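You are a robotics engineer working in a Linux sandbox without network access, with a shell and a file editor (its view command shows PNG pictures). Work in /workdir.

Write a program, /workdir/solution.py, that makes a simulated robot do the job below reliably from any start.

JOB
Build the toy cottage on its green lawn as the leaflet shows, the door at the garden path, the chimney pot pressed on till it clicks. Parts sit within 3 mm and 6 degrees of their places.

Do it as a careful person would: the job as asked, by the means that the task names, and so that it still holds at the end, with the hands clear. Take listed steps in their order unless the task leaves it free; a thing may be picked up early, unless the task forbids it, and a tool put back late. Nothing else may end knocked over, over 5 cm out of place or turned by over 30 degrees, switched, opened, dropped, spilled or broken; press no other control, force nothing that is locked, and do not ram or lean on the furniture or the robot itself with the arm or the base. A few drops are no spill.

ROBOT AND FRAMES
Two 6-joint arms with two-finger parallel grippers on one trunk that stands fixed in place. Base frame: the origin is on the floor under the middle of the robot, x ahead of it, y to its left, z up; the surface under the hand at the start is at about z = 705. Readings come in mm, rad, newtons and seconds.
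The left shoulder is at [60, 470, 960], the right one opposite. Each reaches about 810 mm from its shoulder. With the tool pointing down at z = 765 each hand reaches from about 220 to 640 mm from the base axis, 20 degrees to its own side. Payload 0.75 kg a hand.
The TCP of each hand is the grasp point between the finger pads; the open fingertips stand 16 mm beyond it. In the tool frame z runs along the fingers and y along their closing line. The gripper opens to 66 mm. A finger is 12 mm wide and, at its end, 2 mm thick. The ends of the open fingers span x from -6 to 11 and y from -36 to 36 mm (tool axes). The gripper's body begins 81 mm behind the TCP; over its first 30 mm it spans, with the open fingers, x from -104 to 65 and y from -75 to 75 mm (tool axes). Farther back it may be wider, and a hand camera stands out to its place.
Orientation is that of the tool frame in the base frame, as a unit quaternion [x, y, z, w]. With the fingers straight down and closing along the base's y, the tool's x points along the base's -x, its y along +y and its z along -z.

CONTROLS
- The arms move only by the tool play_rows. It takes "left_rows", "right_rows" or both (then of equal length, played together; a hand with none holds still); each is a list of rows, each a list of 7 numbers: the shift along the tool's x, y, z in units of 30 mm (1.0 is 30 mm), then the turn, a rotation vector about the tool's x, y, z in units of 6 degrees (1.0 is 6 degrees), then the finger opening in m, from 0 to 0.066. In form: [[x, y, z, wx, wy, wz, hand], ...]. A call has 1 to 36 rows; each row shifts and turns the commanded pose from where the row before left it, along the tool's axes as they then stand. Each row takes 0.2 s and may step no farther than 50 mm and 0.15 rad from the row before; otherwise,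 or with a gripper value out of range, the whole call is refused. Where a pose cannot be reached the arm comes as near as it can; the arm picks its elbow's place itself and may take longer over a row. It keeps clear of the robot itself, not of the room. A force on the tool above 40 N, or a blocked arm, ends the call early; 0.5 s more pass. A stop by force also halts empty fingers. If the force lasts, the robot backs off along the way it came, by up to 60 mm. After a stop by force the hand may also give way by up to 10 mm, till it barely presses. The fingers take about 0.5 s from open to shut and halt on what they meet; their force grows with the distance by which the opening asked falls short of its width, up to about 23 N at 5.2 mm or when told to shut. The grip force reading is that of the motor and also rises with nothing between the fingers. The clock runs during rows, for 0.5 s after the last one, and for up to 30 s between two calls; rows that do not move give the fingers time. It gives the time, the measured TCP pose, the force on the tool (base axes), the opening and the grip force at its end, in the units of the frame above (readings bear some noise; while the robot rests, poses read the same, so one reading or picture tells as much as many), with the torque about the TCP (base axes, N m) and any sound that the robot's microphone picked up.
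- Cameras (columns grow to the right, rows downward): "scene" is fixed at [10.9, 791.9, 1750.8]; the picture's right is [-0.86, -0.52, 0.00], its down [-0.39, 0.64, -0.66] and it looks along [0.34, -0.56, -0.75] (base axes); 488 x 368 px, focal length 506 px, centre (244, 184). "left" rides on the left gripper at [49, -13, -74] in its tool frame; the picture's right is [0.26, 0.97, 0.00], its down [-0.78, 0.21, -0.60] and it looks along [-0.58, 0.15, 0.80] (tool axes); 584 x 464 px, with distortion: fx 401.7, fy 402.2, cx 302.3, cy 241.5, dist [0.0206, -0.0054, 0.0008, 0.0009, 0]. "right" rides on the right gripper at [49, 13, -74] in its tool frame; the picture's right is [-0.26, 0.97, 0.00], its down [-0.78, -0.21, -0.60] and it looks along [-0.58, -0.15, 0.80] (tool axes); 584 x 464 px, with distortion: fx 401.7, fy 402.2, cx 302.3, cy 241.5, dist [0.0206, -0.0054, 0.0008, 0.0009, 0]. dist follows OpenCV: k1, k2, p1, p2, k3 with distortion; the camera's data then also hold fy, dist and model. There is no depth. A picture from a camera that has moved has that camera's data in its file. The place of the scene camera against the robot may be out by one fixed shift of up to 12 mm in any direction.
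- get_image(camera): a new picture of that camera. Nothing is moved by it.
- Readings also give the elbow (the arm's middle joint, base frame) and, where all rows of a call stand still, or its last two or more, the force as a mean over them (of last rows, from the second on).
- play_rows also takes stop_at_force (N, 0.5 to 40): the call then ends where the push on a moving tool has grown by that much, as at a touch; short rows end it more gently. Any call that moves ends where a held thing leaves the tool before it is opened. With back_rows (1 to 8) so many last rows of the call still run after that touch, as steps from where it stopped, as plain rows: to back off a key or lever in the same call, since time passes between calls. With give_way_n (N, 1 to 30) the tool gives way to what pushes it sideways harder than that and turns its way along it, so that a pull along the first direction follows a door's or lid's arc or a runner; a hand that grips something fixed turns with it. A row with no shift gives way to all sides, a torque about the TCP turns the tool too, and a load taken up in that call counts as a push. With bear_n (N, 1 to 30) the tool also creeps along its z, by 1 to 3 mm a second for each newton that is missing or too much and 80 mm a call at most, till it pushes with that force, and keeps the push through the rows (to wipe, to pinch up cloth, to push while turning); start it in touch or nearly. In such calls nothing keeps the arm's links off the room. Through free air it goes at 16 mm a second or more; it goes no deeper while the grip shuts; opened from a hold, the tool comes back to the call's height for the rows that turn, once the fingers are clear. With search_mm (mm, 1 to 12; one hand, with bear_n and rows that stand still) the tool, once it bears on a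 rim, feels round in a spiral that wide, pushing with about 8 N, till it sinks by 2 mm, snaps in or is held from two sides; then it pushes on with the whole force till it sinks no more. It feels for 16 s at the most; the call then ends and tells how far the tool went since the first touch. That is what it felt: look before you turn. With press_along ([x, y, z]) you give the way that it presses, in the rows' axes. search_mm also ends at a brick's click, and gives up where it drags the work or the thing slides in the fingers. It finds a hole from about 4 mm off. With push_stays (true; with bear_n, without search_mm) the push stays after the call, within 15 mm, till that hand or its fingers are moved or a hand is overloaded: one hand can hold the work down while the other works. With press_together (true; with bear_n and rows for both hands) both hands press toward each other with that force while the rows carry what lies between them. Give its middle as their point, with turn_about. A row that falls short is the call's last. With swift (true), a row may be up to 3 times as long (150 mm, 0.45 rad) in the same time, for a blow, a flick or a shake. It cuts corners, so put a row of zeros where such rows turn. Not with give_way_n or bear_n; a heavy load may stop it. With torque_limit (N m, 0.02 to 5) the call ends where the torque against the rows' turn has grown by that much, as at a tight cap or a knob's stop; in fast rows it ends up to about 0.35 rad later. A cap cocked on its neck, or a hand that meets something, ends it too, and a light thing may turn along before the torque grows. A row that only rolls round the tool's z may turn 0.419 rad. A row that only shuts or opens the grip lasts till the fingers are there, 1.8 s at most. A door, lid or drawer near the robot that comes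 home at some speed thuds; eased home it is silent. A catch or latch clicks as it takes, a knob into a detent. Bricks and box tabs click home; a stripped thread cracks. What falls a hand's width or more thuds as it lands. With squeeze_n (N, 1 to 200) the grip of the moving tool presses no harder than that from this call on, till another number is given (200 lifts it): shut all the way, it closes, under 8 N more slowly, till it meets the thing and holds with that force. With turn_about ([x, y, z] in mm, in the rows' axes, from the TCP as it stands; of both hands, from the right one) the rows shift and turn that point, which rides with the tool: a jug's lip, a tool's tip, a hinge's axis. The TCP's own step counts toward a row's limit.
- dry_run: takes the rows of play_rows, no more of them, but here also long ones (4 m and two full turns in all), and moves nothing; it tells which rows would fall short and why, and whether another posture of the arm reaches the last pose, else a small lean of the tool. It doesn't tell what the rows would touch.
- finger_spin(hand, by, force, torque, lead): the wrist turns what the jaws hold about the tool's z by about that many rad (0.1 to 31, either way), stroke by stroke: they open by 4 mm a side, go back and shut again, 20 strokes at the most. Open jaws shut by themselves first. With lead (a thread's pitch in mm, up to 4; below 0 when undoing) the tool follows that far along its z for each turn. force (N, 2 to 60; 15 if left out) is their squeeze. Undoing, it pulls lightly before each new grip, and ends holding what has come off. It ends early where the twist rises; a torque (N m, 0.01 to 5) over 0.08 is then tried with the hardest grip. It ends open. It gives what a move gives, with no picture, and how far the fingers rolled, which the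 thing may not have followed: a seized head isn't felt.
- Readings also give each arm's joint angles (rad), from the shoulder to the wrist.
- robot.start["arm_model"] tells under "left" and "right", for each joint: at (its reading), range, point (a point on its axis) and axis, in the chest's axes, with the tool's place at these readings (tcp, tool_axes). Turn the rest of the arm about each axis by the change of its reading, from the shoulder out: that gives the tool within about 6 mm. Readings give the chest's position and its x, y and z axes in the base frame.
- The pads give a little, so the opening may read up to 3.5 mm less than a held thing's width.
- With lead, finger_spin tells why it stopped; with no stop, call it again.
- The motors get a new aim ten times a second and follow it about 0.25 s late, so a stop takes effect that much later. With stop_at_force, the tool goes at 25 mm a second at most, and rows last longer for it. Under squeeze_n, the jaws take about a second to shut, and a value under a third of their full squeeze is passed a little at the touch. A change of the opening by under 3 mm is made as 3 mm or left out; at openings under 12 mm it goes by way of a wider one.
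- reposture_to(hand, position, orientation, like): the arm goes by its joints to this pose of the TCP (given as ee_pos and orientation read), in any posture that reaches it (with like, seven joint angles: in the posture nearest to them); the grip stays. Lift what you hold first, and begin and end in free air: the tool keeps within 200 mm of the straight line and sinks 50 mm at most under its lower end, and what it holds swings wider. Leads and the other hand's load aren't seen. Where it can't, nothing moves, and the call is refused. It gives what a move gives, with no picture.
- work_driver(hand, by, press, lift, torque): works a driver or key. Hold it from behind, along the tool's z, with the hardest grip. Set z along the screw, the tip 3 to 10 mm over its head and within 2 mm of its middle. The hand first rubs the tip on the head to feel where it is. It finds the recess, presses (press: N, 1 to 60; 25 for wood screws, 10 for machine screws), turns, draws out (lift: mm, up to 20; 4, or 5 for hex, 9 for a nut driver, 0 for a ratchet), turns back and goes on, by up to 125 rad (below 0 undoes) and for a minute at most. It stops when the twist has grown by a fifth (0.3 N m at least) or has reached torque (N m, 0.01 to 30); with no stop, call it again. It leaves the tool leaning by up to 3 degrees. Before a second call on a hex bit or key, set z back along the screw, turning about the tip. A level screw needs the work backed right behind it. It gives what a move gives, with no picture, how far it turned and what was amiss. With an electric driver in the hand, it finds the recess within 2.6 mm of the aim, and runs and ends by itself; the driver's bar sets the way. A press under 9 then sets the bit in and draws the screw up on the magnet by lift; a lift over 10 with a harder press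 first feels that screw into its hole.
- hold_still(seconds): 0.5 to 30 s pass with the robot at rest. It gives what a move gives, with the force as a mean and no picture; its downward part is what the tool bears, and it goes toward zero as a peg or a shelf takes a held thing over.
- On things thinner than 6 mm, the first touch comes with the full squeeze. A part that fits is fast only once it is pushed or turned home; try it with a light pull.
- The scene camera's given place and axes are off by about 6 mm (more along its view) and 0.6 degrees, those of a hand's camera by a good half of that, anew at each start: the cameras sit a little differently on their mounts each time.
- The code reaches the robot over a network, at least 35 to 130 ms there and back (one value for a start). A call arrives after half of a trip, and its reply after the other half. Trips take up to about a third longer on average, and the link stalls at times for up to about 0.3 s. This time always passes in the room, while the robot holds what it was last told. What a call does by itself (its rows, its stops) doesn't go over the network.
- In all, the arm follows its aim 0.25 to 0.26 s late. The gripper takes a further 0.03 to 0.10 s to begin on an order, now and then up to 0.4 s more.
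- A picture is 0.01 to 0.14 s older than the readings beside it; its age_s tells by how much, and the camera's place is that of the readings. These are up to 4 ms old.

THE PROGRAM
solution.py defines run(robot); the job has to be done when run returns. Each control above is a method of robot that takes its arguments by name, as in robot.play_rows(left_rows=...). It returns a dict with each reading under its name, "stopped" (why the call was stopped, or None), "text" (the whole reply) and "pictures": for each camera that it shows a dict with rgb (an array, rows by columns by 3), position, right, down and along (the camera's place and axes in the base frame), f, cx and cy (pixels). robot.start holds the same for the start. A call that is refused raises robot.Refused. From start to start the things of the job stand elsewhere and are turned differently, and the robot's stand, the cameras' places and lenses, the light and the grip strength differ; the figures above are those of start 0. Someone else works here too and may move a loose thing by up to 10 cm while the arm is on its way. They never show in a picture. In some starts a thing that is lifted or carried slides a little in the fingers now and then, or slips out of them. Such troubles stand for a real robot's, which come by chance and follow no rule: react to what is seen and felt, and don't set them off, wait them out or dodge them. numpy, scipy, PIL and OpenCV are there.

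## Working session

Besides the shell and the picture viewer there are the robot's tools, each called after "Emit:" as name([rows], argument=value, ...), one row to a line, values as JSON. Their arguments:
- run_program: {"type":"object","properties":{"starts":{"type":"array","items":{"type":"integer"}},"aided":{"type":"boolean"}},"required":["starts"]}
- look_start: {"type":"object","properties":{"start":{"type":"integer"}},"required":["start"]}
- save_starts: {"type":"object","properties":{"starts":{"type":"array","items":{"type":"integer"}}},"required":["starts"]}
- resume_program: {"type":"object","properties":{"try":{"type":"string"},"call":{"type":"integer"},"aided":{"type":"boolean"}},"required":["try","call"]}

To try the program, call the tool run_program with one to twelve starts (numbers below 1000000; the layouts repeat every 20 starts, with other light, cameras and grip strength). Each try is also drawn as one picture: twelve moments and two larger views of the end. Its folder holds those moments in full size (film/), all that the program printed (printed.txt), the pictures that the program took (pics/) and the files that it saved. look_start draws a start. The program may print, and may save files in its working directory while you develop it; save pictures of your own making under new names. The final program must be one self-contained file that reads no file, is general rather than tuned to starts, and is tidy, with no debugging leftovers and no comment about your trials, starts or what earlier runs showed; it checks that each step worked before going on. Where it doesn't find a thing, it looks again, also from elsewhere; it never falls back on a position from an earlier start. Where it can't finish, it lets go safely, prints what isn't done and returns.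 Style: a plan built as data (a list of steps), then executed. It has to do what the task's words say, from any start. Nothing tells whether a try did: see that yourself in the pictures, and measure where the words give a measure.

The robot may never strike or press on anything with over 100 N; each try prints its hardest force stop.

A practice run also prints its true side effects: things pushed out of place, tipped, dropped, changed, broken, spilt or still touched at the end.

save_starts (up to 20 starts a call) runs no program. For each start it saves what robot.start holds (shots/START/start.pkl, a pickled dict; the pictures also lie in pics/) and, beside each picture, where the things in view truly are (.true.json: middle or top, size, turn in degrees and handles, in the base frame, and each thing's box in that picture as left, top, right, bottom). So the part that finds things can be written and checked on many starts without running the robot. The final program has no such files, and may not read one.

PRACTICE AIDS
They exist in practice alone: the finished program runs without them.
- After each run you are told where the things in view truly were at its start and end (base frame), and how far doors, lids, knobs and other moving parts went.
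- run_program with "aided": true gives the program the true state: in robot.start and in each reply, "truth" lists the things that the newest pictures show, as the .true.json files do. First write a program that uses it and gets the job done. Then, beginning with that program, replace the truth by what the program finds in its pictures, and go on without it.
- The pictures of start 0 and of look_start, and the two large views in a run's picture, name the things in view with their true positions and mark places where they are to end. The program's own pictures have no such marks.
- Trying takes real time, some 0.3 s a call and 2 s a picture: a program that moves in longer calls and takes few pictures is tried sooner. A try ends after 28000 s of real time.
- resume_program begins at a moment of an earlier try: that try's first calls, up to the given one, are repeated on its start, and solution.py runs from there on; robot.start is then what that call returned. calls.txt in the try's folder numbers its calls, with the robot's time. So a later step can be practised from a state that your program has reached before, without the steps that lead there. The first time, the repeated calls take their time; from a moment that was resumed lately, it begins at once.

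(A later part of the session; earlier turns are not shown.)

```bash
cd /workdir && cat src/f_rig.py src/g_parts.py
```

```text
# ---------------------------------------------------------------- room to move

class Space:
    """The room that one arm has while everything else stands still."""

    ENOUGH, APART = 30.0, 22.0

    def __init__(self, rig, arm, without=(), opening=None):
        self.rig, self.arm, self.other = rig, arm, rig.other(arm)
        self.moving = arm.pieces(arm.opening if opening is None else opening)
        if arm.held and arm.held not in without:
            self.moving.append((arm.held.shape, arm.held.local, 0.0))
        self.still = [(body.shape, inverse(body.placed()), 0.0) for body in rig.world.bodies
                      if body.shape and body.root() not in rig.arms and body not in without]
        self.without, self.theirs, self.their_links = without, [], np.zeros((0, 3))
        if self.other not in without:
            self.mind(self.other.true_angles())

    def mind(self, angles):
        """Keeps clear of the other arm in this posture, too."""
        back = self.other.placed() @ inverse(self.other.chain.tool(angles))
        self.theirs += [(body.shape, inverse(body.placed()) @ back, self.APART) for body in self.rig.world.bodies
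                        if body.shape and body.root() is self.other and body not in self.without]
        self.their_links = np.vstack([self.their_links, self.other.chain.beads(angles)])

    def clearance(self, angles):
        """The least distance, beyond what is wanted in any case, from the arm in this posture to anything."""
        tool, links = self.arm.chain.tool(angles), self.arm.chain.beads(angles)
        least = min(self.ENOUGH, self.rig.bounds(links[2:]).min() - Chain.THICKNESS)
        for shape, back, spare in self.still + self.theirs:
            least = min(least, shape.distances(apply(back, links)).min() - Chain.THICKNESS - spare)
        if len(self.their_links):
            apart = np.linalg.norm(links[:, None] - self.their_links, axis=2).min()
            least = min(least, apart - 2 * Chain.THICKNESS - self.APART)
        for shape, local, own_spare in self.moving:
            placed = tool @ local
            least = min(least, self.rig.bounds(apply(placed, shape.points)).min() - own_spare)
            if len(self.their_links):
                least = min(least, shape.distances(apply(inverse(placed), self.their_links)).min() - Chain.THICKNESS - self.APART)
            for other, back, spare in self.still + self.theirs:
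                if least > 0:
                    spare += own_spare
                    least = other.distance(shape, back @ placed, least + spare) - spare
        return least

    def passable(self, first, last, margins):
        """Whether the joints can go evenly from one posture to the other, with the margins at its ends."""
        count = int(np.abs(last - first) @ (650, 650, 500, 300, 300, 120) / 30) + 2
        shares = np.arange(1, count) / count
        for share in shares[np.argsort(np.abs(shares - 0.5) % 0.25)]:
            needed = min(18.0, margins[0] + 6 * share * count - 6, margins[1] + 6 * (1 - share) * count - 6)
            if self.clearance(first + share * (last - first)) < needed:
                return False
        return True

    def route(self, first, last):
        """Postures by which the arm gets from the first to the last one."""
        chain = self.arm.chain
        ends = [(posture, self.clearance(posture)) for posture in (first, last)]
        if self.passable(first, last, (ends[0][1], ends[1][1])):
            return [last]
        trees = [[(posture, margin, [posture])] for posture, margin in ends]
        for attempt in range(300):
            near, far = trees[attempt % 2], trees[1 - attempt % 2]
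            start, margin, path = near[self.rig.world.random.integers(len(near))]
            tool = chain.tool(start)
            if attempt < 6:
                tool[:3, 3] += (40 + 25 * attempt) * (UP - 0.2 * unit(tool[:3, 3] - chain.shoulder))
                between = chain.nearest(tool, start)
            else:
                between = start + self.rig.world.random.random() * (far[0][0] - start) * self.rig.world.random.random(6)
                between += self.rig.world.random.normal((0, -0.15, -0.05, 0, 0, 0), (0.15, 0.2, 0.2, 0.3, 0.3, 0.3))
            if chain.slack(between) < 0.05 or self.clearance(between) < 18 \
                    or not self.passable(start, between, (margin, 18)):
                continue
            near.append((between, 18, path + [between]))
            for end, end_margin, rest in far[:1] + far[1:][-3:]:
                if self.passable(between, end, (18, end_margin)):
                    whole = path + [between] + rest[::-1]
                    return (whole[::-1] if attempt % 2 else whole)[1:]
        raise Trouble(f"the {self.arm.name} arm finds no free way")


# ---------------------------------------------------------------- moving and looking

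class Rig:
    """The robot: moves its arms against their friction, and keeps the world up to date."""

    def __init__(self, robot):
        self.robot, self.world = robot, World()
        self.left, self.right = self.arms = [Arm(self.world, side, robot.start) for side in ("left", "right")]
        self.back = 480.0
        self.heard = ""

    def other(self, arm):
        return self.right if arm is self.left else self.left

    def bounds(self, points):
        """How far points keep from the table, the robot's trunk and whatever stands behind the kit."""
        x, y, z = points.T
        behind = np.maximum(0.92 * (self.back - x) + 0.38 * (z - TABLE), z - TABLE - 290)
        return np.minimum.reduce([z - TABLE, behind, np.maximum(x - 125, z - 1010)])

    def call(self, control, **arguments):
        reply = getattr(self.robot, control)(**arguments)
        for arm in self.arms:
            arm.read(reply)
        self.heard += str(reply.get("heard") or "")
        return reply

    def play(self, arm, aims, still, **options):
        """Sends the arm's command through these joint angles."""
        tools = [arm.chain.tool(aim) for aim in [arm.aim, *aims]]
        rows = []
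        for first, last in zip(tools, tools[1:]):
            far, angle = gap(first, last)
            count = int(max(far / 45, angle / 0.14)) + 1
            stages = [blend(first, last, k / count) for k in range(count + 1)]
            rows += [to_twist(inverse(a) @ b) / np.repeat([30, 6 * DEG], 3) for a, b in zip(stages, stages[1:])]
        rows = [[*map(float, row), arm.asked / 1000] for row in rows + [np.zeros(6)] * still]
        arm.aim = aims[-1] if len(aims) else arm.aim
        for first in range(0, len(rows), 36):
            stopped = self.call("play_rows", **{f"{arm.name}_rows": rows[first:first + 36]}, **options)["stopped"]
            if stopped:
                arm.aim = arm.angles
                raise Trouble(f"the {arm.name} arm was {stopped}")

    def grip(self, arm, opening, newtons=200):
        arm.asked = float(opening)
        self.play(arm, [], 3, squeeze_n=newtons)

    def steer(self, arm, goals, free=True):
        """Leads the joints through these readings, making up for the lag that friction gives them."""
        start = last = arm.angles
        lag, aims, ways = arm.aim - arm.angles, [], np.zeros(6)
        for goal in goals:
            moving = np.abs(goal - last) > 3e-4
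            ways = np.where(moving, np.sign(goal - last), ways)
            needed = np.where(moving, np.where(ways > 0, *arm.lags(goal)), lag)
            if np.abs(needed - lag).max() > 0.012:
                aims.append(last + needed)
            lag, last = needed, np.where(moving, goal, last)
            aims.append(last + lag)
        self.play(arm, aims, 1)
        lags = arm.lags(arm.angles)
        for joint in np.flatnonzero(ways * free):
            side = int(ways[joint] < 0)
            surplus = arm.aim[joint] - arm.angles[joint] - lags[side, joint]
            if (arm.angles[joint] - start[joint]) * ways[joint] > 7e-4 or surplus * ways[joint] > 0:
                arm.learnt[side, joint] += (0.4, 0.6, 0.4, 0.25, 0.25, 0.25)[joint] * surplus

    def bear(self, arm, newtons):
        """Adds about so much to the force with which the tool pushes straight down."""
        levers = arm.chain.rates(arm.true_angles(), pose(arm.placed()[:3, 3]))[2]
        self.play(arm, [arm.aim - newtons * levers * arm.COMPLIANCE], 2)

    def go(self, arm, postures, opening=None):
        """Travels to the first posture, once the other hand is out of the way of them all."""
        other, opening = self.other(arm), arm.asked if opening is None else opening
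        if opening < arm.asked:
            self.grip(arm, opening)
        with_it, without_it = Space(self, arm), Space(self, arm, [other])
        if not other.held and any(with_it.clearance(posture) < min(without_it.clearance(posture), 10) - 0.1
                                  for posture in postures):
            self.park(other)
        try:
            self.travel(arm, postures[0])
        except Trouble:
            self.park(other)
            self.travel(arm, postures[0])
        if opening > arm.asked:
            self.grip(arm, opening)

    def park(self, arm):
        side = np.sign(arm.chain.shoulder[1])
        posture, _ = min(arm.postures(shift(340, 400 * side, 1010) @ DOWNWARD), key=lambda option: option[1])
        if np.abs(posture - arm.true_angles()).max() > 0.15:
            self.travel(arm, posture)

    def travel(self, arm, posture):
        """Takes the arm to a posture through free air."""
        for stage in Space(self, arm).route(arm.true_angles(), posture):
            self.swing(arm, stage)
        arm.learnt *= 0.7

    def swing(self, arm, posture, splits=3):
        """Moves the joints evenly to a posture, in halves if the robot refuses the whole way."""
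        reading = posture - arm.error_at(posture)
        aim = reading + np.where(reading > arm.angles, *arm.lags(reading))
        tool, like = arm.chain.tool(aim), np.zeros(7)
        like[Chain.JOINTS] = aim * arm.chain.signs
        try:
            self.call("reposture_to", hand=arm.name, position=tool[:3, 3].tolist(), like=like.tolist(),
                      orientation=Rotation.from_matrix(tool[:3, :3]).as_quat().tolist())
            arm.aim = aim
        except self.robot.Refused as refusal:
            if not splits:
                raise Trouble(f"the {arm.name} arm can't get there: {refusal}") from refusal
            for stage in ((arm.true_angles() + posture) / 2, posture):
                self.swing(arm, stage, splits - 1)

    def glide(self, arm, target, about=np.eye(4), step=8.0, free=True):
        """Moves a frame on the tool straight to the target."""
        posture = arm.true_angles()
        start = arm.chain.tool(posture) @ about
        far, angle = gap(start, target)
        count = int(max(far, 150 * angle) / step) + 1
        goals = []
        for k in range(1, count + 1):
            posture = arm.chain.nearest(blend(start, target, k / count) @ inverse(about), posture)
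            goals.append(posture - arm.error_at(posture))
        self.steer(arm, goals, free)

    def nudge(self, arm, target, about, loose):
        """One small move toward the target. The wrist, which moves by jerks, is used only where it is needed."""
        frame = arm.placed() @ about
        rates = arm.chain.rates(arm.true_angles(), frame) / loose[:, None]
        miss = to_twist(inverse(frame) @ target) / loose
        used = np.ones(6, bool)
        for _ in range(3):
            change = np.zeros(6)
            change[used] = np.linalg.solve(rates[:, used].T @ rates[:, used] + np.eye(used.sum()) / 0.04 ** 2,
                                           rates[:, used].T @ miss)
            used &= np.abs(change) > np.array([0.4, 0.6, 0.9, 4, 3.5, 5]) * 1e-3
        self.steer(arm, [arm.angles + change * used])

    def hone(self, arm, target, about, loose, tries=6):
        """Nudges till a frame on the tool is at the target, within these bounds along its own axes."""
        for attempt in range(tries + 1):
            if (np.abs(to_twist(inverse(arm.placed() @ about) @ target)) < loose).all():
                return True
            if attempt < tries:
                self.nudge(arm, target, about, loose)
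        return False

    def shoot(self, arm):
        arm.expose(self.robot.get_image(camera=arm.name)["pictures"][arm.name])
        return arm.picture

    def vantage(self, arm, bodies, focus, loose, space=None, known=0.0, distances=(185, 250)):
        """A free posture from which the arm's camera tells best how the bodies lie at the focus."""
        space, options = space or Space(self, arm, opening=66), []
        to_tool = spin(x=-0.06) @ inverse(arm.camera.local)
        for azimuth, tilt, roll, distance in itertools.product(range(0, 360, 24), (15, 32, 46, 57, 67), range(0, 360, 36),
                                                               distances):
            axes = about_z(azimuth * DEG) @ about_y(np.pi - tilt * DEG) @ about_z(roll * DEG)
            tool = pose(focus[:3, 3] - distance * axes[:, 2], axes) @ to_tool
            options += [(cost + 0.15 * np.abs(posture - arm.angles).sum(), (azimuth, tilt, distance), posture)
                        for posture, cost in arm.postures(tool)]
        best, tried = (np.inf, None), set()
        for cost, place, posture in sorted(options, key=lambda option: option[0]):
            if cost > best[0] or len(tried) > 60:
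                break
            if place not in tried and space.clearance(posture) >= 19:
                tried.add(place)
                with arm.imagined(posture):
                    information = known + self.world.insight(arm.picture, arm.camera, bodies, focus)
                left = np.linalg.inv(information * np.outer(loose, loose) + np.eye(6) / 25)
                best = min(best, (cost + 1.5 * np.log(1 + 3 * np.einsum("kii", left).sum()), posture),
                           key=lambda option: option[0])
        if best[1] is None:
            raise Trouble(f"the {arm.name} arm finds no place to look from")
        return best[1]


# ---------------------------------------------------------------- the things of the job

Grasp = namedtuple("Grasp", "tool cost")
NOWHERE = shift(z=-1000)


def grasp(point, way, tilt, depth, cost=0.0):
    """The tool on a part: over the point, turned and leaning by these degrees, the fingertips that far beyond it."""
    tool = shift(*point) @ spin(z=way * DEG) @ DOWNWARD @ spin(y=tilt * DEG) @ shift(-4.2, 0, depth - 16)
    return Grasp(tool, cost + (tilt / 40) ** 2 * (1.0 if tilt > 0 else 1.3))


class Thing(Body):
    """Something to be found: by its colour, in one of the ways that it can rest on the table or a tray."""

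    def __init__(self, world, name, shape, colour, rests, unsure=3.0):
        """A rest is a pose over the table and how often it repeats in a turn; its height is unsure by so much."""
        super().__init__(world, name, None, NOWHERE, np.zeros(6), shape)
        self.colour, self.rests, self.unsure = colour, rests, unsure

    def middle(self):
        return apply(self.placed(), self.shape.middle)

    def family(self):
        """The thing and all that rides on it."""
        return [self] + [member for body in self.world.bodies if body.parent is self for member in body.family()]

    def figure(self):
        """The shape that the thing shows, with all that rides on it."""
        back = inverse(self.placed())
        return Shape([Solid(apply(back @ member.placed(), solid.points), solid.colour)
                      for member in self.family() for solid in member.shape.solids if solid.weight])

    def look_alikes(self, placed):
        """The poses in which the thing would look much as in this one: end for end, if it is small."""
        middle = pose(apply(placed, self.shape.middle))
        return [middle @ spin(z=np.pi) @ inverse(middle) @ placed] if self.shape.radius < 30 and abs(placed[2, 2]) < 0.5 else []

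    def upright(self):
        """A frame on the thing, at its middle, with the axes of the base."""
        return inverse(self.placed()) @ pose(self.middle())


class Part(Thing):
    """A piece of the cottage, with the ways to hold it and the turns that leave it the same."""

    def __init__(self, world, name, shape, colour, rests, width, grasps, turns, entry):
        """The width is what the fingers span; the entry is how far over its seat the part first meets anything."""
        super().__init__(world, name, shape, colour, [(shift(z=TRAY_FLOOR / 2) @ rest, n) for rest, n in rests])
        self.width, self.grasps, self.entry = width, grasps, entry
        self.twins = [spin(z=2 * np.pi * k / turns) for k in range(turns)]


def make_post(world):
    grasps = [grasp((0, 0, height), 0, tilt, 8, cost) for height, cost in ((85, 0.0), (55, 0.5))
              for tilt in range(-56, 81, 8)]
    rests = [(np.eye(4), 4), (shift(z=10) @ spin(y=90 * DEG), 2)]
    return Part(world, "post", post_shape(), "brown", rests, 20.0, grasps, 4, SOCKET_DEPTH)


def make_panel(world, length, colour):
    grasps = [grasp((along, 0, 67), 0, tilt, 7, abs(along) / 40) for tilt in range(-56, 65, 8)
              for along in (-24, -16, -8, 0, 8, 16, 24)]
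    rests = [(np.eye(4), 2), (shift(z=2.5) @ spin(x=90 * DEG), 1)]
    return Part(world, f"{colour} panel", panel_shape(length, colour), colour, rests, 5.0, grasps, 2,
                POST_HEIGHT - SOCKET_DEPTH)


def make_roof(world):
    grasps = [grasp((0, 0, height), way, tilt, 6, cost) for way, height, cost in ((0, 62, 0.0), (90, 66, 0.4))
              for tilt in range(-56, 57, 8)]
    return Part(world, "roof", roof_shape(), "red", [(np.eye(4), 2)], 27.7, grasps, 2, 8.0)


def make_pot(world):
    grasps = [Grasp(grasp((0, 0, 12), 0, tilt, 5).tool, 0.3 * (tilt < 0)) for tilt in range(-90, 91, 10)]
    rests = [(np.eye(4), 24), (shift(z=8.9) @ spin(y=87 * DEG), 1), (shift(z=24) @ spin(y=np.pi), 24)]
    return Part(world, "pot", pot_shape(), "orange", rests, 17.8, grasps, 24, 8.7)
```

```bash
cd /workdir && cat src/g_z_planner.py src/h_job.py
```

```text
# ---------------------------------------------------------------- choosing how to carry a part

Hold = namedtuple("Hold", "cost arm tool postures")
Relay = namedtuple("Relay", "cost giver meeting taker")
LIFT, STANDOFF = 50.0, 25.0


def cheapest(options):
    return min(filter(None, options), key=lambda option: option.cost, default=None)


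class Planner:
    """Chooses the hands and the grasps that get a part to its seat. A hold's tool is a pose on the part."""

    RELAY_COST = 3.5

    def __init__(self, rig, part, seat):
        self.rig, self.part, self.seat = rig, part, seat
        self.rooms = {}

    def holds(self, arm, placed, tool, height):
        """The ways to come straight down from that height with this grasp, whatever may be in the way."""
        result = []
        for twin in self.part.twins:
            for bottom, bottom_cost in arm.postures(placed @ twin @ tool):
                result += [Hold((bottom_cost + top_cost) / 2, arm, twin @ tool, np.linspace(top, bottom, 3))
                           for top, top_cost in arm.postures(shift(z=height) @ placed @ twin @ tool)
                           if np.abs(top - bottom).max() < 1.0]
        return result

    def pickups(self, arm, grasp):
        return [hold._replace(cost=0.6 * hold.cost + 0.3 * grasp.cost)
                for hold in self.holds(arm, self.part.placed(), grasp.tool, LIFT)]

    def deliveries(self, arm, grasp):
        return [hold._replace(cost=hold.cost + 0.7 * grasp.cost)
                for hold in self.holds(arm, self.seat, grasp.tool, self.part.entry + STANDOFF)]

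    def roomy(self, hold):
        """The hold, at a higher cost if the hand has little room; None if it has none."""
        key = hold.postures.tobytes()
        if key not in self.rooms:
            space = Space(self.rig, hold.arm, [self.rig.other(hold.arm), self.part], self.part.width + 12)
            self.rooms[key] = space.clearance(hold.postures[2])
            if self.rooms[key] > 0.5:
                self.rooms[key] = min(self.rooms[key], *map(space.clearance, hold.postures[:2]))
        room = self.rooms[key]
        return hold._replace(cost=hold.cost + max(0.0, 1 - room / 4)) if room > 0.5 else None

    def delivery(self, arm):
        """The best way to the seat with the part as the arm holds it."""
        return cheapest(self.roomy(hold._replace(cost=hold.cost + 0.05 * np.abs(hold.postures[0] - arm.angles).sum()))
                        for hold in self.deliveries(arm, Grasp(inverse(self.part.local), 0.0)))

    def pickup(self):
        """The best hold by which to take the part, to be seated by the same hand or else by the other one."""
        pairs, takes = [], []
        for arm, grasp in itertools.product(self.rig.arms, self.part.grasps):
            pickups = self.pickups(arm, grasp)
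            takes += pickups
            pairs += [(take.cost + put.cost + 0.05 * np.abs(put.postures[0] - take.postures[0]).sum(), take, put)
                      for put in (self.deliveries(arm, grasp) if pickups else ()) for take in pickups]
        best = Hold(np.inf, None, None, None)
        for cost, take, put in sorted(pairs, key=lambda pair: pair[0]):
            if cost < best.cost and self.roomy(take) and self.roomy(put):
                cost += self.roomy(take).cost - take.cost + self.roomy(put).cost - put.cost
                best = cheapest([best, take._replace(cost=cost)])
        if best.cost > self.RELAY_COST:
            relay = self.relay(takes, 7.0)
            if relay:
                best = cheapest([best, relay.giver._replace(cost=relay.cost + self.RELAY_COST - 2)])
        if best.arm is None:
            raise Trouble(f"no hand reaches both the {self.part.name} and its place")
        return best

    def relay(self, takes, margin):
        """The best way to hand the part over, from one of these holds. Its taker's postures lead to the meeting."""
        puts = {arm: [put for grasp in self.part.grasps for put in self.deliveries(arm, grasp)]
                for arm in {self.rig.other(take.arm) for take in takes}}
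        pairs = [(take.cost + put.cost, take, put, twin @ put.tool) for take in takes
                 for put in puts[self.rig.other(take.arm)] for twin in self.part.twins
                 if take.tool[:3, 2] @ twin[:3, :3] @ put.tool[:3, 2] < 0.45]
        relays = []
        for cost, take, put, tool in sorted(pairs, key=lambda pair: pair[0]):
            if len(relays) < 6 and self.side_by_side(take, tool, margin) and self.roomy(put) \
                    and (take.arm.held or self.roomy(take)):
                relay = self.meeting(take, tool)
                relays.append(relay and relay._replace(cost=cost + relay.cost))
        return cheapest(relays)

    def side_by_side(self, take, tool, margin):
        """Whether the other hand has room on the part at this tool pose."""
        pieces, between = take.arm.pieces(self.part.width + 12), inverse(take.tool) @ tool
        return np.linalg.norm(between[:3, 3]) > 12 and all(
            one.distance(other, inverse(local) @ between @ other_local, 30) > margin + spare + other_spare
            for (one, local, spare), (other, other_local, other_spare) in itertools.product(pieces[::-1], repeat=2))

    def meeting(self, take, tool):
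        """The best place for two hands to hold the part at once, between the shoulders."""
        giver, taker = take.arm, self.rig.other(take.arm)
        along = unit(take.tool[:3, 2] + tool[:3, 2])
        across = unit(tool[:3, 2] - take.tool[:3, 2]) * np.sign(giver.chain.shoulder[1])
        middle = pose((take.tool[:3, 3] + tool[:3, 3]) / 2, np.column_stack([np.cross(across, along), across, along]))
        relays = []
        for x, y, roll, pitch in itertools.product((320, 380), (-50, 0, 50), (-20, 0, 20), (0, 20, 40)):
            placed = shift(x, y, 960) @ spin(x=roll * DEG) @ DOWNWARD @ spin(y=-pitch * DEG) @ inverse(middle)
            relays += [Relay((giver_cost + taker_cost) / 2, take, giver_posture, Hold(0.0, taker, tool, [taker_posture]))
                       for giver_posture, giver_cost in giver.postures(placed @ take.tool)
                       for taker_posture, taker_cost in taker.postures(placed @ tool @ shift(z=-LIFT))]
        return cheapest(relays)


# ---------------------------------------------------------------- finding things

class Lost(Trouble):
    """A thing is not where it was believed to be."""

    def __init__(self, thing):
        super().__init__(f"the {thing.name} is not where it was")
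        self.thing = thing


class Scout:
    """Knows the things of the job, and finds and checks them with the hands' cameras."""

    def __init__(self, rig):
        self.rig, self.world = rig, rig.world
        world = rig.world
        self.lawn = Thing(world, "lawn", lawn_shape(), "green", [(shift(z=22), 1)], 0.3)
        self.rack = Thing(world, "rack", rack_shape(), "yellow", [(np.eye(4), 1)], 0.3)
        self.posts = [make_post(world) for _ in POST_SLOTS]
        self.panels = [make_panel(world, *kind) for kind in ((69, "white"), (99, "yellow"), (99, "blue"), (69, "white"))]
        self.roof, self.pot = make_roof(world), make_pot(world)
        self.parts = [*self.posts, *self.panels, self.roof, self.pot]
        for post, slot in zip(self.posts, POST_SLOTS):
            post.put(self.rack, slot, spreads(0.6, 0.2, 0.4, 1.5))
        for panel, slot in zip(self.panels, PANEL_SLOTS):
            panel.put(self.rack, slot, spreads(0.8, 0.2, 1.5, 0.7))
        for arm in rig.arms:
            world.match(arm.picture, arm.camera, arm.fingers)

    def look(self, arm):
        """Matches all things in a new picture of the arm's camera. What doesn't fit is left out."""
        picture, before = self.rig.shoot(arm), self.world.snapshot()
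        matches = self.world.match(picture, arm.camera, [self.lawn, *self.parts, *arm.fingers])
        fitting = [body for body, match in matches.items() if match.count < 8 or match.share > 0.35]
        if len(fitting) < len(matches):
            self.world.restore(before)
            matches.update(self.world.match(picture, arm.camera, fitting))
        return matches

    def confirm(self, arm, thing, play=None, about=np.eye(4)):
        """Looks, and tells whether the thing is seen at its place or else within this play of it."""
        match = self.look(arm)[thing]
        if match.share < 0.6 and play is not None:
            before = self.world.snapshot()
            thing.loosen(play, about)
            wider = self.world.match(arm.picture, arm.camera, thing.family())[thing]
            if wider.count > 8 and wider.share > max(0.55, match.share + 0.2):
                return True
            self.world.restore(before)
        return match.count < 8 or match.share > 0.35

    def overlook(self, point, distances):
        """Brings a free hand's camera over the point, as near as it may, and gives that arm."""
        rig, options = self.rig, []
        for arm in [arm for arm in rig.arms if not arm.held]:
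            for (rank, distance), lean, roll in itertools.product(enumerate(distances), (0, 15, 30), range(0, 360, 20)):
                away = point - arm.chain.shoulder
                axes = about_z(np.arctan2(away[1], away[0])) @ about_y(np.pi - lean * DEG) @ about_z(roll * DEG)
                options += [(cost + rank + lean / 30 + np.linalg.norm(away) / 200 + 0.1 * np.abs(posture - arm.angles).sum(),
                             arm, posture) for posture, cost
                            in arm.postures(pose(point - distance * axes[:, 2], axes) @ inverse(arm.camera.local))]
        for _, arm, posture in sorted(options, key=lambda option: option[0]):
            if Space(rig, arm, [rig.other(arm)], 66).clearance(posture) > 19:
                rig.go(arm, [posture], 66)
                return arm
        raise Trouble("no hand gets a view")

    def spot(self, thing, arm):
        """Searches the arm's last picture for the thing, and puts it where it fits best."""
        rig, world, family = self.rig, self.world, thing.family()
        search, figure = Search(world, arm.picture, arm.camera, family), thing.figure()
        finds = [find for rest, turns in thing.rests
                 for find in search.places(figure, thing.colour, shift(z=TABLE) @ rest, turns,
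                                           lambda seed: seed[0] < rig.back)]
        finds = sorted([find for find in finds if find.score > 0.18], key=lambda find: -find.score)
        before, best, tried = world.snapshot(), (0.5, None), []
        for find in [find for find in finds if find.score > 0.65 * finds[0].score]:
            for placed in [find.placed] + thing.look_alikes(find.placed):
                if any(gap(placed, old)[0] < 5 and gap(placed, old)[1] < 0.3 for old in tried):
                    continue
                tried.append(placed)
                thing.put(None, placed, np.zeros(6))
                about = thing.upright()
                thing.loosen(spreads(40, thing.unsure, thing.unsure / 2, 30), about)
                thing.tie(arm.camera, about, placed @ about, spreads(2 + 0.02 * figure.radius, 100, 50, 5))
                matches = world.match(arm.picture, arm.camera, family + arm.fingers)
                count = sum(matches[member].count for member in family)
                share = sum(matches[member].share * matches[member].count for member in family) / (count + 3)
                note('   spot',thing.name,'%.2f'%find.score,np.round(thing.middle()),np.round(thing.placed()[:3,2],2),int(yaw_of(thing.placed())/DEG),'%.2f'%share)
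                best = max(best, (share, world.snapshot()), key=lambda option: option[0])
                world.restore(before)
        world.restore(best[1] or before)
        return best[1] is not None

    def find(self, thing, hint):
        """Looks for the thing from high up, first around the hint, and then from close by."""
        lookouts = [np.array([x, y, TABLE]) for x in (300, 450) for y in range(-480, 481, 160)]
        for point in [np.r_[hint[:2], TABLE]] + sorted(lookouts, key=lambda p: np.linalg.norm(p[:2] - hint[:2])):
            for distances in ((420, 470), 125 + 1.3 * thing.shape.radius + np.array([0, 45, 100, 170])):
                arm = self.overlook(point, distances)
                thing.put(None, NOWHERE, np.zeros(6))
                self.look(arm)
                if not self.spot(thing, arm):
                    break
                point = thing.middle()
            else:
                if thing is self.rack:
                    self.rig.back = point[0] + 150
                return
        raise Trouble(f"the {thing.name} is nowhere to be seen")


# ---------------------------------------------------------------- the work

class Builder:
    """Takes parts and puts them in their seats, looking before and after each move."""

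    SLIDE = np.array([1.5, 0.05, 2.0, 0.1 * DEG, 2.5 * DEG, 0.1 * DEG])

    def __init__(self, scout):
        self.scout, self.rig, self.world = scout, scout.rig, scout.world

    def close_on(self, part, hold, backed):
        """Shuts the fingers on the part. The function gives the tool's pose at a distance before its goal."""
        rig, arm = self.rig, hold.arm
        rig.go(arm, hold.postures, part.width + 12)
        for distance, loose in ((25, spreads(1.2, 2.0, 1.0, 1.0)), (0, spreads(0.7, 0.8, 0.8, 0.8))):
            if not self.scout.confirm(arm, part, spreads(4, 2, 3, 6), part.upright()):
                raise Lost(part)
            target = backed(part.placed() @ hold.tool, distance)
            rig.glide(arm, target)
            rig.hone(arm, target, np.eye(4), loose)
        rig.grip(arm, 0)
        if abs(arm.opening - part.width + 1) > 2.5:
            raise Lost(part)
        part.put(arm, inverse(hold.tool), np.array([1, 0.3, 1, 0.5 * DEG, 1.5 * DEG, 0.5 * DEG]), hold.tool)
        arm.held = part

    def check_hold(self, arm):
        """Sees how the part lies in the fingers now."""
        part = arm.held
        if arm.opening < part.width / 2:
            raise Lost(part)
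        part.loosen(self.SLIDE, inverse(part.local))
        self.scout.confirm(arm, part, 5 * self.SLIDE, inverse(part.local))

    def let_go(self, arm, backed):
        """Opens the fingers and draws them back."""
        self.rig.grip(arm, arm.held.width + 10)
        arm.held = None
        self.rig.glide(arm, backed(arm.placed(), 45))

    def fetch(self, part, seat):
        """Gets the part into a hand that can put it in the seat, and gives that delivery."""
        rig = self.rig
        if part.parent not in rig.arms:
            hold = Planner(rig, part, seat()).pickup()
            note('pickup', hold.arm.name, '%.1f' % hold.cost, tw(to_twist(hold.tool)))
            self.close_on(part, hold, above)
            rig.glide(hold.arm, above(hold.arm.placed(), LIFT))
            self.check_hold(hold.arm)
        for _ in range(3):
            arm, planner = part.parent, Planner(rig, part, seat())
            put = planner.delivery(arm)
            relay = None if put and put.cost < 2.5 else planner.relay([Hold(0.0, arm, inverse(part.local), None)], 3.0)
            if put and (not relay or put.cost < relay.cost + 1):
                return put
            if not relay:
                break
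            note('relay', '%.1f' % relay.cost, tw(to_twist(relay.taker.tool)), relay.meeting, relay.taker.postures)
            rig.go(arm, [relay.meeting])
            self.check_hold(arm)
            self.close_on(part, relay.taker, behind)
            self.let_go(arm, behind)
            self.check_hold(part.parent)
        raise Trouble(f"no hand gets the {part.name} to its place")

    def post_watch(self, put, bodies, focus, loose):
        """Sets the free hand where it sees these bodies best while the other one delivers."""
        rig, arm, watcher = self.rig, put.arm, self.rig.other(put.arm)
        space = Space(rig, watcher, opening=66)
        for posture in put.postures:
            space.mind(posture)
        with arm.imagined(blend_hover(put, arm.held)):
            known = self.world.insight(arm.picture, arm.camera, bodies, focus)
            posture = rig.vantage(watcher, bodies, focus, loose, space, known)
        rig.go(watcher, [posture], 66)

    def align(self, arm, target, about, loose):
        """Brings a frame on the held part to where the target function says, as both cameras see it."""
        for attempt in range(5):
            self.check_hold(arm)
            self.scout.look(self.rig.other(arm))
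            miss = np.abs(to_twist(inverse(arm.held.placed() @ about) @ target()))
            note('align', attempt, tw(miss))
            if np.linalg.norm(miss[:3]) > 3:
                self.rig.glide(arm, target(), arm.held.local @ about)
            self.rig.hone(arm, target(), arm.held.local @ about, loose)
            if attempt and (miss < 3 * loose).all():
                return
        raise Trouble(f"the {arm.held.name} can't be lined up")

    def lower(self, arm, target, about=np.eye(4)):
        """Moves a frame on the held part to the target, and makes sure that nothing holds it up."""
        self.rig.glide(arm, target, arm.held.local @ about, 6.0, free=False)
        note('lower', tw(to_twist(inverse(target) @ arm.held.placed() @ about)), arm.force)
        if (arm.held.placed() @ about - target)[2, 3] > 3.0:
            raise Trouble(f"the {arm.held.name} is caught")

    def plant(self, arm, seat):
        """Lowers a post into its socket in a soft grip, which lets the socket's bevel lead it."""
        post = arm.held
        self.align(arm, lambda: above(seat(), post.entry + 3.5), np.eye(4), spreads(0.5, 1.2, 0.5, 0.6))
        self.rig.grip(arm, 0, 2.5)
        self.lower(arm, above(seat(), post.entry - 7))
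        self.check_hold(arm)
        self.scout.look(self.rig.other(arm))
        miss = to_twist(inverse(seat()) @ post.placed())
        note('planted', tw(miss))
        if miss[2] > post.entry - 3.5:
            raise Trouble("the post is caught")
        self.lower(arm, above(seat(), -1))

    def sink(self, arm, seat):
        """Lowers the roof straight onto the posts."""
        entry = arm.held.entry
        self.align(arm, lambda: above(seat(), entry + 3.5), np.eye(4), spreads(0.5, 1.2, 0.4, 0.4))
        for height in (entry - 5, -1):
            self.lower(arm, above(seat(), height))

    def slide_in(self, arm, seat):
        """Leads a panel into the grooves, one lower corner before the other, and down."""
        panel = arm.held
        half = panel.shape.high[0]

        def gate():
            tops = apply(inverse(seat()), [apply(post.placed(), (0, 0, POST_HEIGHT)) for post in self.scout.posts])
            one, other = (tops[np.linalg.norm(tops[:, :2] - (way * half, 0), axis=1).argmin()] for way in (1, -1))
            return seat() @ shift(*(one + other) / 2) @ spin(z=(one - other)[1] / (one - other)[0])

        def corner(way, inward, height, rise):
            return gate() @ shift(way * (half - inward), 0, height) @ spin(y=way * rise / (2 * half))

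        way = max((1, -1), key=lambda way: arm.chain.stretch(corner(way, 2, 3, 7) @ shift(-way * half) @ inverse(panel.local)))
        about = shift(way * half)
        self.align(arm, lambda: corner(way, 2, 3.5, 7), about, spreads(0.4, 1.0, 0.4, 0.4))
        for stage in ((2, -4.5, 7), (-1.5, -4.5, 7), (-1.5, -6, 1.5), (0, -12, 0)):
            self.lower(arm, corner(way, *stage), about)
        self.check_hold(arm)
        self.scout.look(self.rig.other(arm))
        for height in (60, 35, 10, -1):
            self.lower(arm, above(seat(), height))

    def cap(self, arm, seat):
        """Sets the pot on the chimney's peg, and pushes it on as far as the fingers hold it."""
        rig, pot = self.rig, arm.held
        self.align(arm, lambda: above(seat(), pot.entry + 3), np.eye(4), spreads(0.3, 1.0, 1.0, 8))
        rig.heard = ""
        for height in (pot.entry - 3, 0):
            self.lower(arm, above(seat(), height))
        for _ in range(5):
            if rig.heard:
                break
            rig.bear(arm, 3)
            note('bear', tw(to_twist(inverse(seat()) @ pot.placed())), arm.force, rig.heard)

    def fit(self, part, base, local, insert):
        """Puts the part in its seat, which lies so on the base."""
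        rig, scout = self.rig, self.scout
        put = self.fetch(part, lambda: base.placed() @ local)
        arm = put.arm
        local = local @ put.tool @ part.local
        note('put', arm.name, '%.1f' % put.cost, tw(to_twist(put.tool)))

        def seat():
            return base.placed() @ local

        self.post_watch(put, [part, base], above(seat(), part.entry), spreads(0.4, 1.2, 0.5, 0.6))
        if not scout.confirm(rig.other(arm), base, spreads(3, 0.1, 0.05, 2)):
            raise Lost(base)
        rig.go(arm, put.postures)
        insert(arm, seat)
        self.let_go(arm, above)
        part.put(base, local, spreads(0.6, 2.0, 0.7, 1.2))
        scout.confirm(rig.other(arm), part, spreads(3, 8, 4, 4))
        scout.look(arm)
        note('SEATED', part.name, tw(to_twist(inverse(local) @ part.local)), tw(part.doubt(base)))
        part.tie(base, np.eye(4), seat(), spreads(0.5, 0.2, 0.5, 1.5))


def above(frame, height):
    return shift(z=height) @ frame


def behind(tool, distance):
    return tool @ shift(z=-distance)


def blend_hover(put, part):
    share = STANDOFF / (part.entry + STANDOFF) * 0.8
    return put.postures[0] + share * (put.postures[2] - put.postures[0])
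```

```bash
cd /workdir && cat tracing.py aid.py ex10.py tr.sh dm.py; cat dev.py | head -80
```

```text
# ---- development tracing
TR={'raw':[],'n':0,'steer':[],'calls':0,'truth':None,'log':open('trace.txt','w'),'t0':time.process_time()}
def say(*a): print(*a,file=TR['log'],flush=True)
note=say
def tw(t): return np.r_[t[:3],t[3:]/DEG]
_match=World.match
def match(self,picture,camera,bodies,*a,**k):
    before=[b.placed() for b in bodies]; self.debug=None
    r=_match(self,picture,camera,bodies,*a,**k); TR['n']+=1
    txt=' '.join('%s %.2f/%d'%(b.name,m.share,m.count) for b,m in r.items() if m.count>2)
    say('  match d%03d call %d'%(TR['n'],TR['calls']),camera.parent.name,txt)
    if self.debug and not TR.get('quiet'): cv2.imwrite('d%03d.jpg'%TR['n'],draw(picture,self,'%d %s'%(TR['n'],txt)),[1,90])
    return r
World.match=match
_call=Rig.call
def call(self,control,**k):
    try: r=_call(self,control,**k); TR['calls']+=1; TR['raw'].append((control,k,{a:b for a,b in r.items() if a not in ('pictures','truth','text')},[(a.aim,a.angles) for a in self.arms]))
    except Exception as e: say('  REFUSED',control,e,k if control!='play_rows' else ''); raise
    extra=[l for l in r['text'].split('\n') if l.strip() and 'joints allow' not in l and not l.startswith(('left_','right_','clock','chest','truth','left joints','right joints'))]
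    if r['stopped'] or extra: say('  call',TR['calls'],control,'stopped',r['stopped'],str(extra)[:400])
    return r
Rig.call=call
_shoot=Rig.shoot
def shoot(self,arm):
    TR['calls']+=1; p=_shoot(self,arm); TR['raw'].append(('shoot',arm.name,p.given,[(a.aim,a.angles) for a in self.arms])); return p
Rig.shoot=shoot
_steer=Rig.steer
def steer(self,arm,goals,*a,**k):
    a0,aim0=arm.angles,arm.aim; r=_steer(self,arm,goals,*a,**k); TR['steer'].append((arm.name,a0,aim0,goals[-1],arm.aim,arm.angles,arm.load,len(goals),arm.force)); return r
Rig.steer=steer
def truth(robot,name):
    return [t for t in robot.start['truth'] if name in t['name']]
def true_pose(t,dz=0): return pose((t['centre'][0],t['centre'][1],t['foot_top_z'][0]+dz),about_z(t['yaw']*DEG))
def finish(): pickle.dump(TR['raw'],open('raw.pkl','wb')); pickle.dump(TR['steer'],open('steer.pkl','wb')); say('cpu',time.process_time()-TR['t0'])
def aid_setup(robot,pot=True):
    job=Scout(Rig(robot)); rig=job.rig; sp=spreads(1,.3,.3,1)
    job.lawn.put(None,true_pose(truth(robot,'lawn')[0],22),sp)
    tr=max(truth(robot,'tray'),key=lambda t:t['centre'][1]); job.rack.put(None,true_pose(tr),sp)
    job.roof.put(None,true_pose(truth(robot,'roof')[0]),sp)
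    rig.back=job.rack.local[0,3]+150
    for t in truth(robot,'pot'):
        job.pot.put(None,pose(t['centre'],about_z(t['yaw']*DEG)@about_y(t['tilt']*DEG))@shift(z=-12),spreads(1,1,2,2))
    return job
def run(robot):
  try:
    job=aid_setup(robot); rig=job.rig; b=Builder(job); L=job.lawn; S=rig.left.chain.shoulder
    job.look(job.overlook(job.rack.middle(),(400,450)))
    job.look(job.overlook(L.middle(),(300,350,400)))
    seats=sorted([shift(55*x,40*y,-16) for x,y in CORNERS],key=lambda s:-np.linalg.norm((L.placed()@s)[:3,3]-S))
    steps=[(p,L,s,b.plant) for p,s in zip(job.posts,seats)]+[(job.panels[i],L,s,b.slide_in) for i,s in ((2,shift(0,40,0)),(0,shift(55,0,0)@spin(z=np.pi/2)),(3,shift(-55,0,0)@spin(z=np.pi/2)),(1,shift(0,-40,0)))]+[(job.roof,L,shift(z=75),b.sink),(job.pot,job.roof,shift(z=73.3),b.cap)]
    for s in steps:
        say('=====',s[0].name)
        if s[0] is job.pot: job.find(job.pot,job.pot.middle())
        b.fit(*s)
    for a in rig.arms: rig.park(a)
  except Exception:
    import traceback; say(traceback.format_exc())
  finally: finish()
#!/bin/bash
for d in /workdir/runs/$1*; do echo "#### $d"; grep -v '^  match\|^  File\|^    \|^   spot' $d/trace.txt | cut -c1-${2:-170}; done
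import sys,glob,cv2
from plot import grid
d=sorted(glob.glob('runs/%s*'%sys.argv[1]))[0]; 
def idx(a):
    if '-' in a: x,y=a.split('-'); return range(int(x),int(y)+1)
    return [int(a)]
ims=[cv2.imread('%s/d%03d.jpg'%(d,i)) for a in sys.argv[3:] for i in idx(a)]; ims=[i for i in ims if i is not None]
grid(ims,int(sys.argv[2]),'v/m1.png')
import pickle,json,time,glob,sys
from plot import *
def draw(picture,world,title='',scale=1.0,o=None):
    im=(255*(picture.rgb.clip(0,255)[...,::-1]/255.)**0.65).astype(np.uint8).copy()
    im=cv2.resize(im,None,fx=scale,fy=scale,interpolation=cv2.INTER_CUBIC)
    o,f=o or world.debug[:2]
    for p,k in zip(o.pixels,f):
        q=tuple(np.round(((p+.5)*scale-.5)*16).astype(int)); cv2.circle(im,q,14,(255,255,0) if k else (0,0,255),-1,cv2.LINE_AA,4)
    cv2.putText(im,title,(3,14),0,.45,(0,255,255)); return im
np.set_printoptions(precision=2,suppress=True,linewidth=170)
```

View /workdir/start0/pics/000_scene.png

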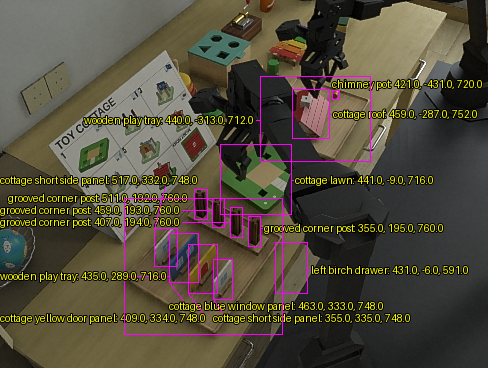

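```bash
cd /workdir && ./tr.sh 018 200 | head -120; ls runs/018*; cat t31.py
```

```text
#### /workdir/runs/018_start1
===== post
pickup left 0.2 [ -4.2   0.   93.  180.   -0.    0. ]
put left 0.2 [ -3.69   0.11  92.32 179.67  -0.01   0.05]
align 0 [ 0.12  0.64 18.09  0.27  0.34  0.35]
align 1 [0.72 0.66 1.55 0.03 0.21 0.07]
lower [-2.48 -0.5  -2.18 -0.11  0.44  0.03] [-10.7  13.7   1.5]
planted [-0.35 -0.19  6.25 -0.07 -0.94  0.21]
lower [ 1.01  0.78  0.96  0.06 -0.26  0.22] [-9.1 12.3  1.9]
SEATED post [ 0.08  0.16 -0.78  0.03  0.21  0.58] [0.48 0.25 0.39 0.23 0.34 0.63]
===== post
pickup left 0.1 [   0.      4.2    93.    127.28 -127.28   -0.  ]
put left 0.1 [   0.14    4.1    92.45  127.01 -127.34   -0.37]
align 0 [ 1.43  1.52 18.42  0.12  0.    0.06]
align 1 [0.16 0.01 0.54 0.21 0.01 0.08]
lower [ 3.18  0.64  3.77  0.37 -0.49 -0.1 ] [ 2.5 -2.4  5.9]
Traceback (most recent call last):
<run_path>.Trouble: the post is caught

cpu 5.221651334000001
#### /workdir/runs/018_start4
===== post
pickup left 0.7 [   0.      7.09   90.6   114.04 -114.04   24.24]
put left 0.3 [   7.66   -0.12   89.49   -0.04 -156.07   -0.03]
align 0 [ 0.38  0.77 16.92  0.04  0.81  0.12]
align 1 [0.13 0.38 0.58 0.13 0.13 0.1 ]
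lower [-0.18  0.38 -0.57  0.11  0.02 -0.05] [ 2.1 -0.7  4.8]
planted [ 0.03 -0.38  8.4  -1.06  0.15 -0.06]
lower [-0.28 -0.63  0.31 -0.2  -0.1   0.09] [-10.1  15.    3.2]
SEATED post [-0.29 -0.07 -0.34 -0.02 -0.08  0.27] [0.29 0.46 0.36 0.3  0.22 0.53]
===== post
pickup left 0.4 [  1.83   0.    93.85   0.   164.     0.  ]
put left 0.2 [  -1.43    0.11   94.36 -177.81   -0.51   25.19]
align 0 [ 1.32  1.39 17.9   0.21  0.26  0.4 ]
align 1 [0.   1.19 1.59 0.17 0.25 0.03]
lower [-0.27  0.03 -1.16  0.1   0.2  -0.18] [-0.6  3.6  3.6]
planted [ 0.44 -0.34  8.34  0.11 -0.68 -0.09]
lower [ 0.1  -0.01  0.66 -0.05 -0.09  0.09] [-10.   18.3   2. ]
SEATED post [ 0.17  0.03 -0.53  0.32  0.19  0.16] [0.41 0.28 0.33 0.21 0.3  0.63]
===== post
pickup left 0.1 [   0.      4.2    93.    127.28 -127.28   -0.  ]
put left 0.1 [ -0.19  -4.91  91.34 127.45 126.99   1.05]
align 0 [ 0.97  0.55 21.11  0.45  0.01  0.29]
align 1 [0.74 0.45 1.33 0.05 0.11 0.09]
lower [-2.57 -1.75 -1.03 -0.15  0.2  -0.06] [-5.9  7.6  2.8]
planted [-3.08  3.4   8.68  2.9   0.08 -0.11]
lower [ 0.32 -0.61  1.64  0.2  -0.01 -0.29] [-11.5  12.9   4.3]
SEATED post [-0.38 -0.07  0.4  -0.    0.23  0.51] [0.28 0.45 0.48 0.33 0.23 0.68]
===== post
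pickup left 0.1 [  4.2   0.   93.    0.  180.    0. ]
put left 0.1 [   0.13    4.01   92.79  127.4  -127.09    0.13]
align 0 [ 3.49  2.01 21.44  0.35  0.06  0.45]
align 1 [1.07 1.18 0.11 0.14 0.17 0.04]
lower [-0.59  0.31  1.36  0.01  0.01 -0.06] [-0.7 -1.5  5.3]
planted [ 0.88  0.12 10.13  0.07 -0.56 -0.04]
lower [-0.05  0.44  1.96  0.23  0.18  0.  ] [0.5 1.4 3.6]
SEATED post [ 0.68 -0.14  0.03 -0.05  0.1   0.76] [0.37 0.32 0.27 0.24 0.28 0.69]
===== blue panel
pickup left 0.3 [  2.91   0.    76.5    0.   172.     0.  ]
put left 0.2 [ -2.93   0.01  76.09 179.44  -0.01 -12.83]
align 0 [ 2.96  0.84 17.12  0.04  4.18  0.64]
align 1 [1.02 0.59 1.11 0.05 0.02 0.2 ]
lower [-0.44 -0.34 -1.12  0.05  0.1   0.04] [ 2.8 -2.8  4.8]
lower [ 0.9  -0.4  -1.88  0.01 -0.02 -0.1 ] [  9.9 -20.9  -1.5]
lower [-0.69 -0.16 -1.39 -0.05 -0.01 -0.16] [-9.2 18.6 -1.1]
lower [-1.01  0.05 -1.47 -0.07  0.09 -0.1 ] [-8.8 17.8 -1.3]
lower [-0.39  0.1  -1.94  0.04  0.06 -0.11] [ 1.8 -5.6  4.6]
lower [ 1.4  -0.25 -0.63 -0.05 -0.27 -0.11] [ 1.2 -2.8  5. ]
lower [ 0.56  0.38 -0.5   0.01 -0.03  0.1 ] [-0.7 -3.9  5. ]
lower [ 0.49 -0.6   1.2  -0.14 -0.14 -0.33] [ 1.9 -3.1  9.3]
SEATED blue panel [ 0.13 -0.06 -0.49  0.07  0.03 -0.25] [0.45 0.5  0.35 0.4  0.5  0.22]
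===== white panel
pickup left 0.2 [  4.2   0.   76.    0.  180.    0. ]
put left 0.2 [   4.1    -0.01   75.89   -0.05 -179.75    0.05]
align 0 [ 3.76  1.78 19.38  0.59  6.04  0.19]
align 1 [1.75 0.14 0.91 0.06 0.02 0.01]
align 2 [0.88 0.03 0.68 0.12 0.31 0.24]
lower [ 1.01 -0.77 -2.07 -0.26 -0.14  0.07] [-1.3  4.6  3.2]
lower [-1.24 -0.3  -1.6   0.03 -0.02  0.25] [  9.3 -14.6  -3.2]
lower [-0.95 -0.34  0.15 -0.09  0.26 -0.06] [-10.1  15.9  -1.6]
lower [-0.84 -1.59 -1.96 -0.5   0.04  0.19] [-4.4  6.8  2.2]
lower [-0.91 -0.93  0.24 -0.18  0.04  0.22] [ 0.  -1.9  5.7]
lower [-0.62 -0.03  0.61 -0.12  0.04  0.09] [ 1.8 -3.2  5. ]
lower [ 0.23 -0.34 -0.07 -0.23 -0.1  -0.05] [ 0.6 -3.2  4.8]
lower [-0.12  0.27  1.49 -0.25  0.02  0.02] [-0.7  3.   8.6]
SEATED white panel [-0.08 -0.46  0.16 -0.13 -0.14  0.27] [0.51 0.18 0.31 0.16 0.51 0.26]
===== white panel
pickup left 2.6 [  27.88   -0.     76.14 -164.44    0.     73.21]
relay 0.3 [-14.52   0.    74.49 178.25  -0.    25.05] [ 0.93  0.31  1.6   0.15  0.59 -0.84] [array([-0.91,  0.2 ,  1.67, -0.16,  0.64, -2.27])]
put right 0.8 [  15.18    0.17   72.58    0.15 -165.81   -0.2 ]
Traceback (most recent call last):
<run_path>.Trouble: the left arm finds no place to look from

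cpu 20.678594175
runs/018_start1:
calls.txt
d001.jpg
d002.jpg
d003.jpg
d004.jpg
d005.jpg
d006.jpg
d007.jpg
d008.jpg
d009.jpg
d010.jpg
d011.jpg
d012.jpg
d013.jpg
d014.jpg
d015.jpg
d016.jpg
d017.jpg
d018.jpg
d019.jpg
d020.jpg
d021.jpg
d022.jpg
d023.jpg
d024.jpg
d025.jpg
d026.jpg
d027.jpg
d028.jpg
d029.jpg
d030.jpg
d031.jpg
d032.jpg
d033.jpg
film
film.png
pics
printed.txt
raw.pkl
solution.py
steer.pkl
trace.txt

runs/018_start4:
calls.txt
d001.jpg
d002.jpg
d003.jpg
d004.jpg
d005.jpg
d006.jpg
d007.jpg
d008.jpg
d009.jpg
d010.jpg
d011.jpg
d012.jpg
d013.jpg
d014.jpg
d015.jpg
d016.jpg
d017.jpg
d018.jpg
d019.jpg
d020.jpg
d021.jpg
d022.jpg
d023.jpg
d024.jpg
d025.jpg
d026.jpg
d027.jpg
d028.jpg
d029.jpg
d030.jpg
d031.jpg
d032.jpg
d033.jpg
d034.jpg
d035.jpg
d036.jpg
d037.jpg
d038.jpg
d039.jpg
d040.jpg
d041.jpg
d042.jpg
d043.jpg
d044.jpg
d045.jpg
d046.jpg
d047.jpg
d048.jpg
d049.jpg
d050.jpg
d051.jpg
d052.jpg
d053.jpg
d054.jpg
d055.jpg
d056.jpg
d057.jpg
d058.jpg
d059.jpg
d060.jpg
d061.jpg
d062.jpg
d063.jpg
d064.jpg
d065.jpg
d066.jpg
d067.jpg
d068.jpg
d069.jpg
d070.jpg
d071.jpg
d072.jpg
d073.jpg
d074.jpg
d075.jpg
d076.jpg
d077.jpg
d078.jpg
d079.jpg
d080.jpg
d081.jpg
d082.jpg
d083.jpg
d084.jpg
d085.jpg
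d086.jpg
d087.jpg
d088.jpg
d089.jpg
d090.jpg
d091.jpg
d092.jpg
d093.jpg
d094.jpg
d095.jpg
d096.jpg
film
film.png
pics
printed.txt
raw.pkl
solution.py
steer.pkl
trace.txt
from fit import *
S=pickle.load(open(glob.glob('runs/016*/steer.pkl')[0],'rb'))
for i,(n,a0,aim0,goal,aim,a1,load,k,F) in enumerate(S[:60]):
    print(i,n[0],k,'want',np.round((goal-a0)*1e3,1),'got',np.round((a1-a0)*1e3,1),'needed',np.round((aim-goal)*1e3,1))
```

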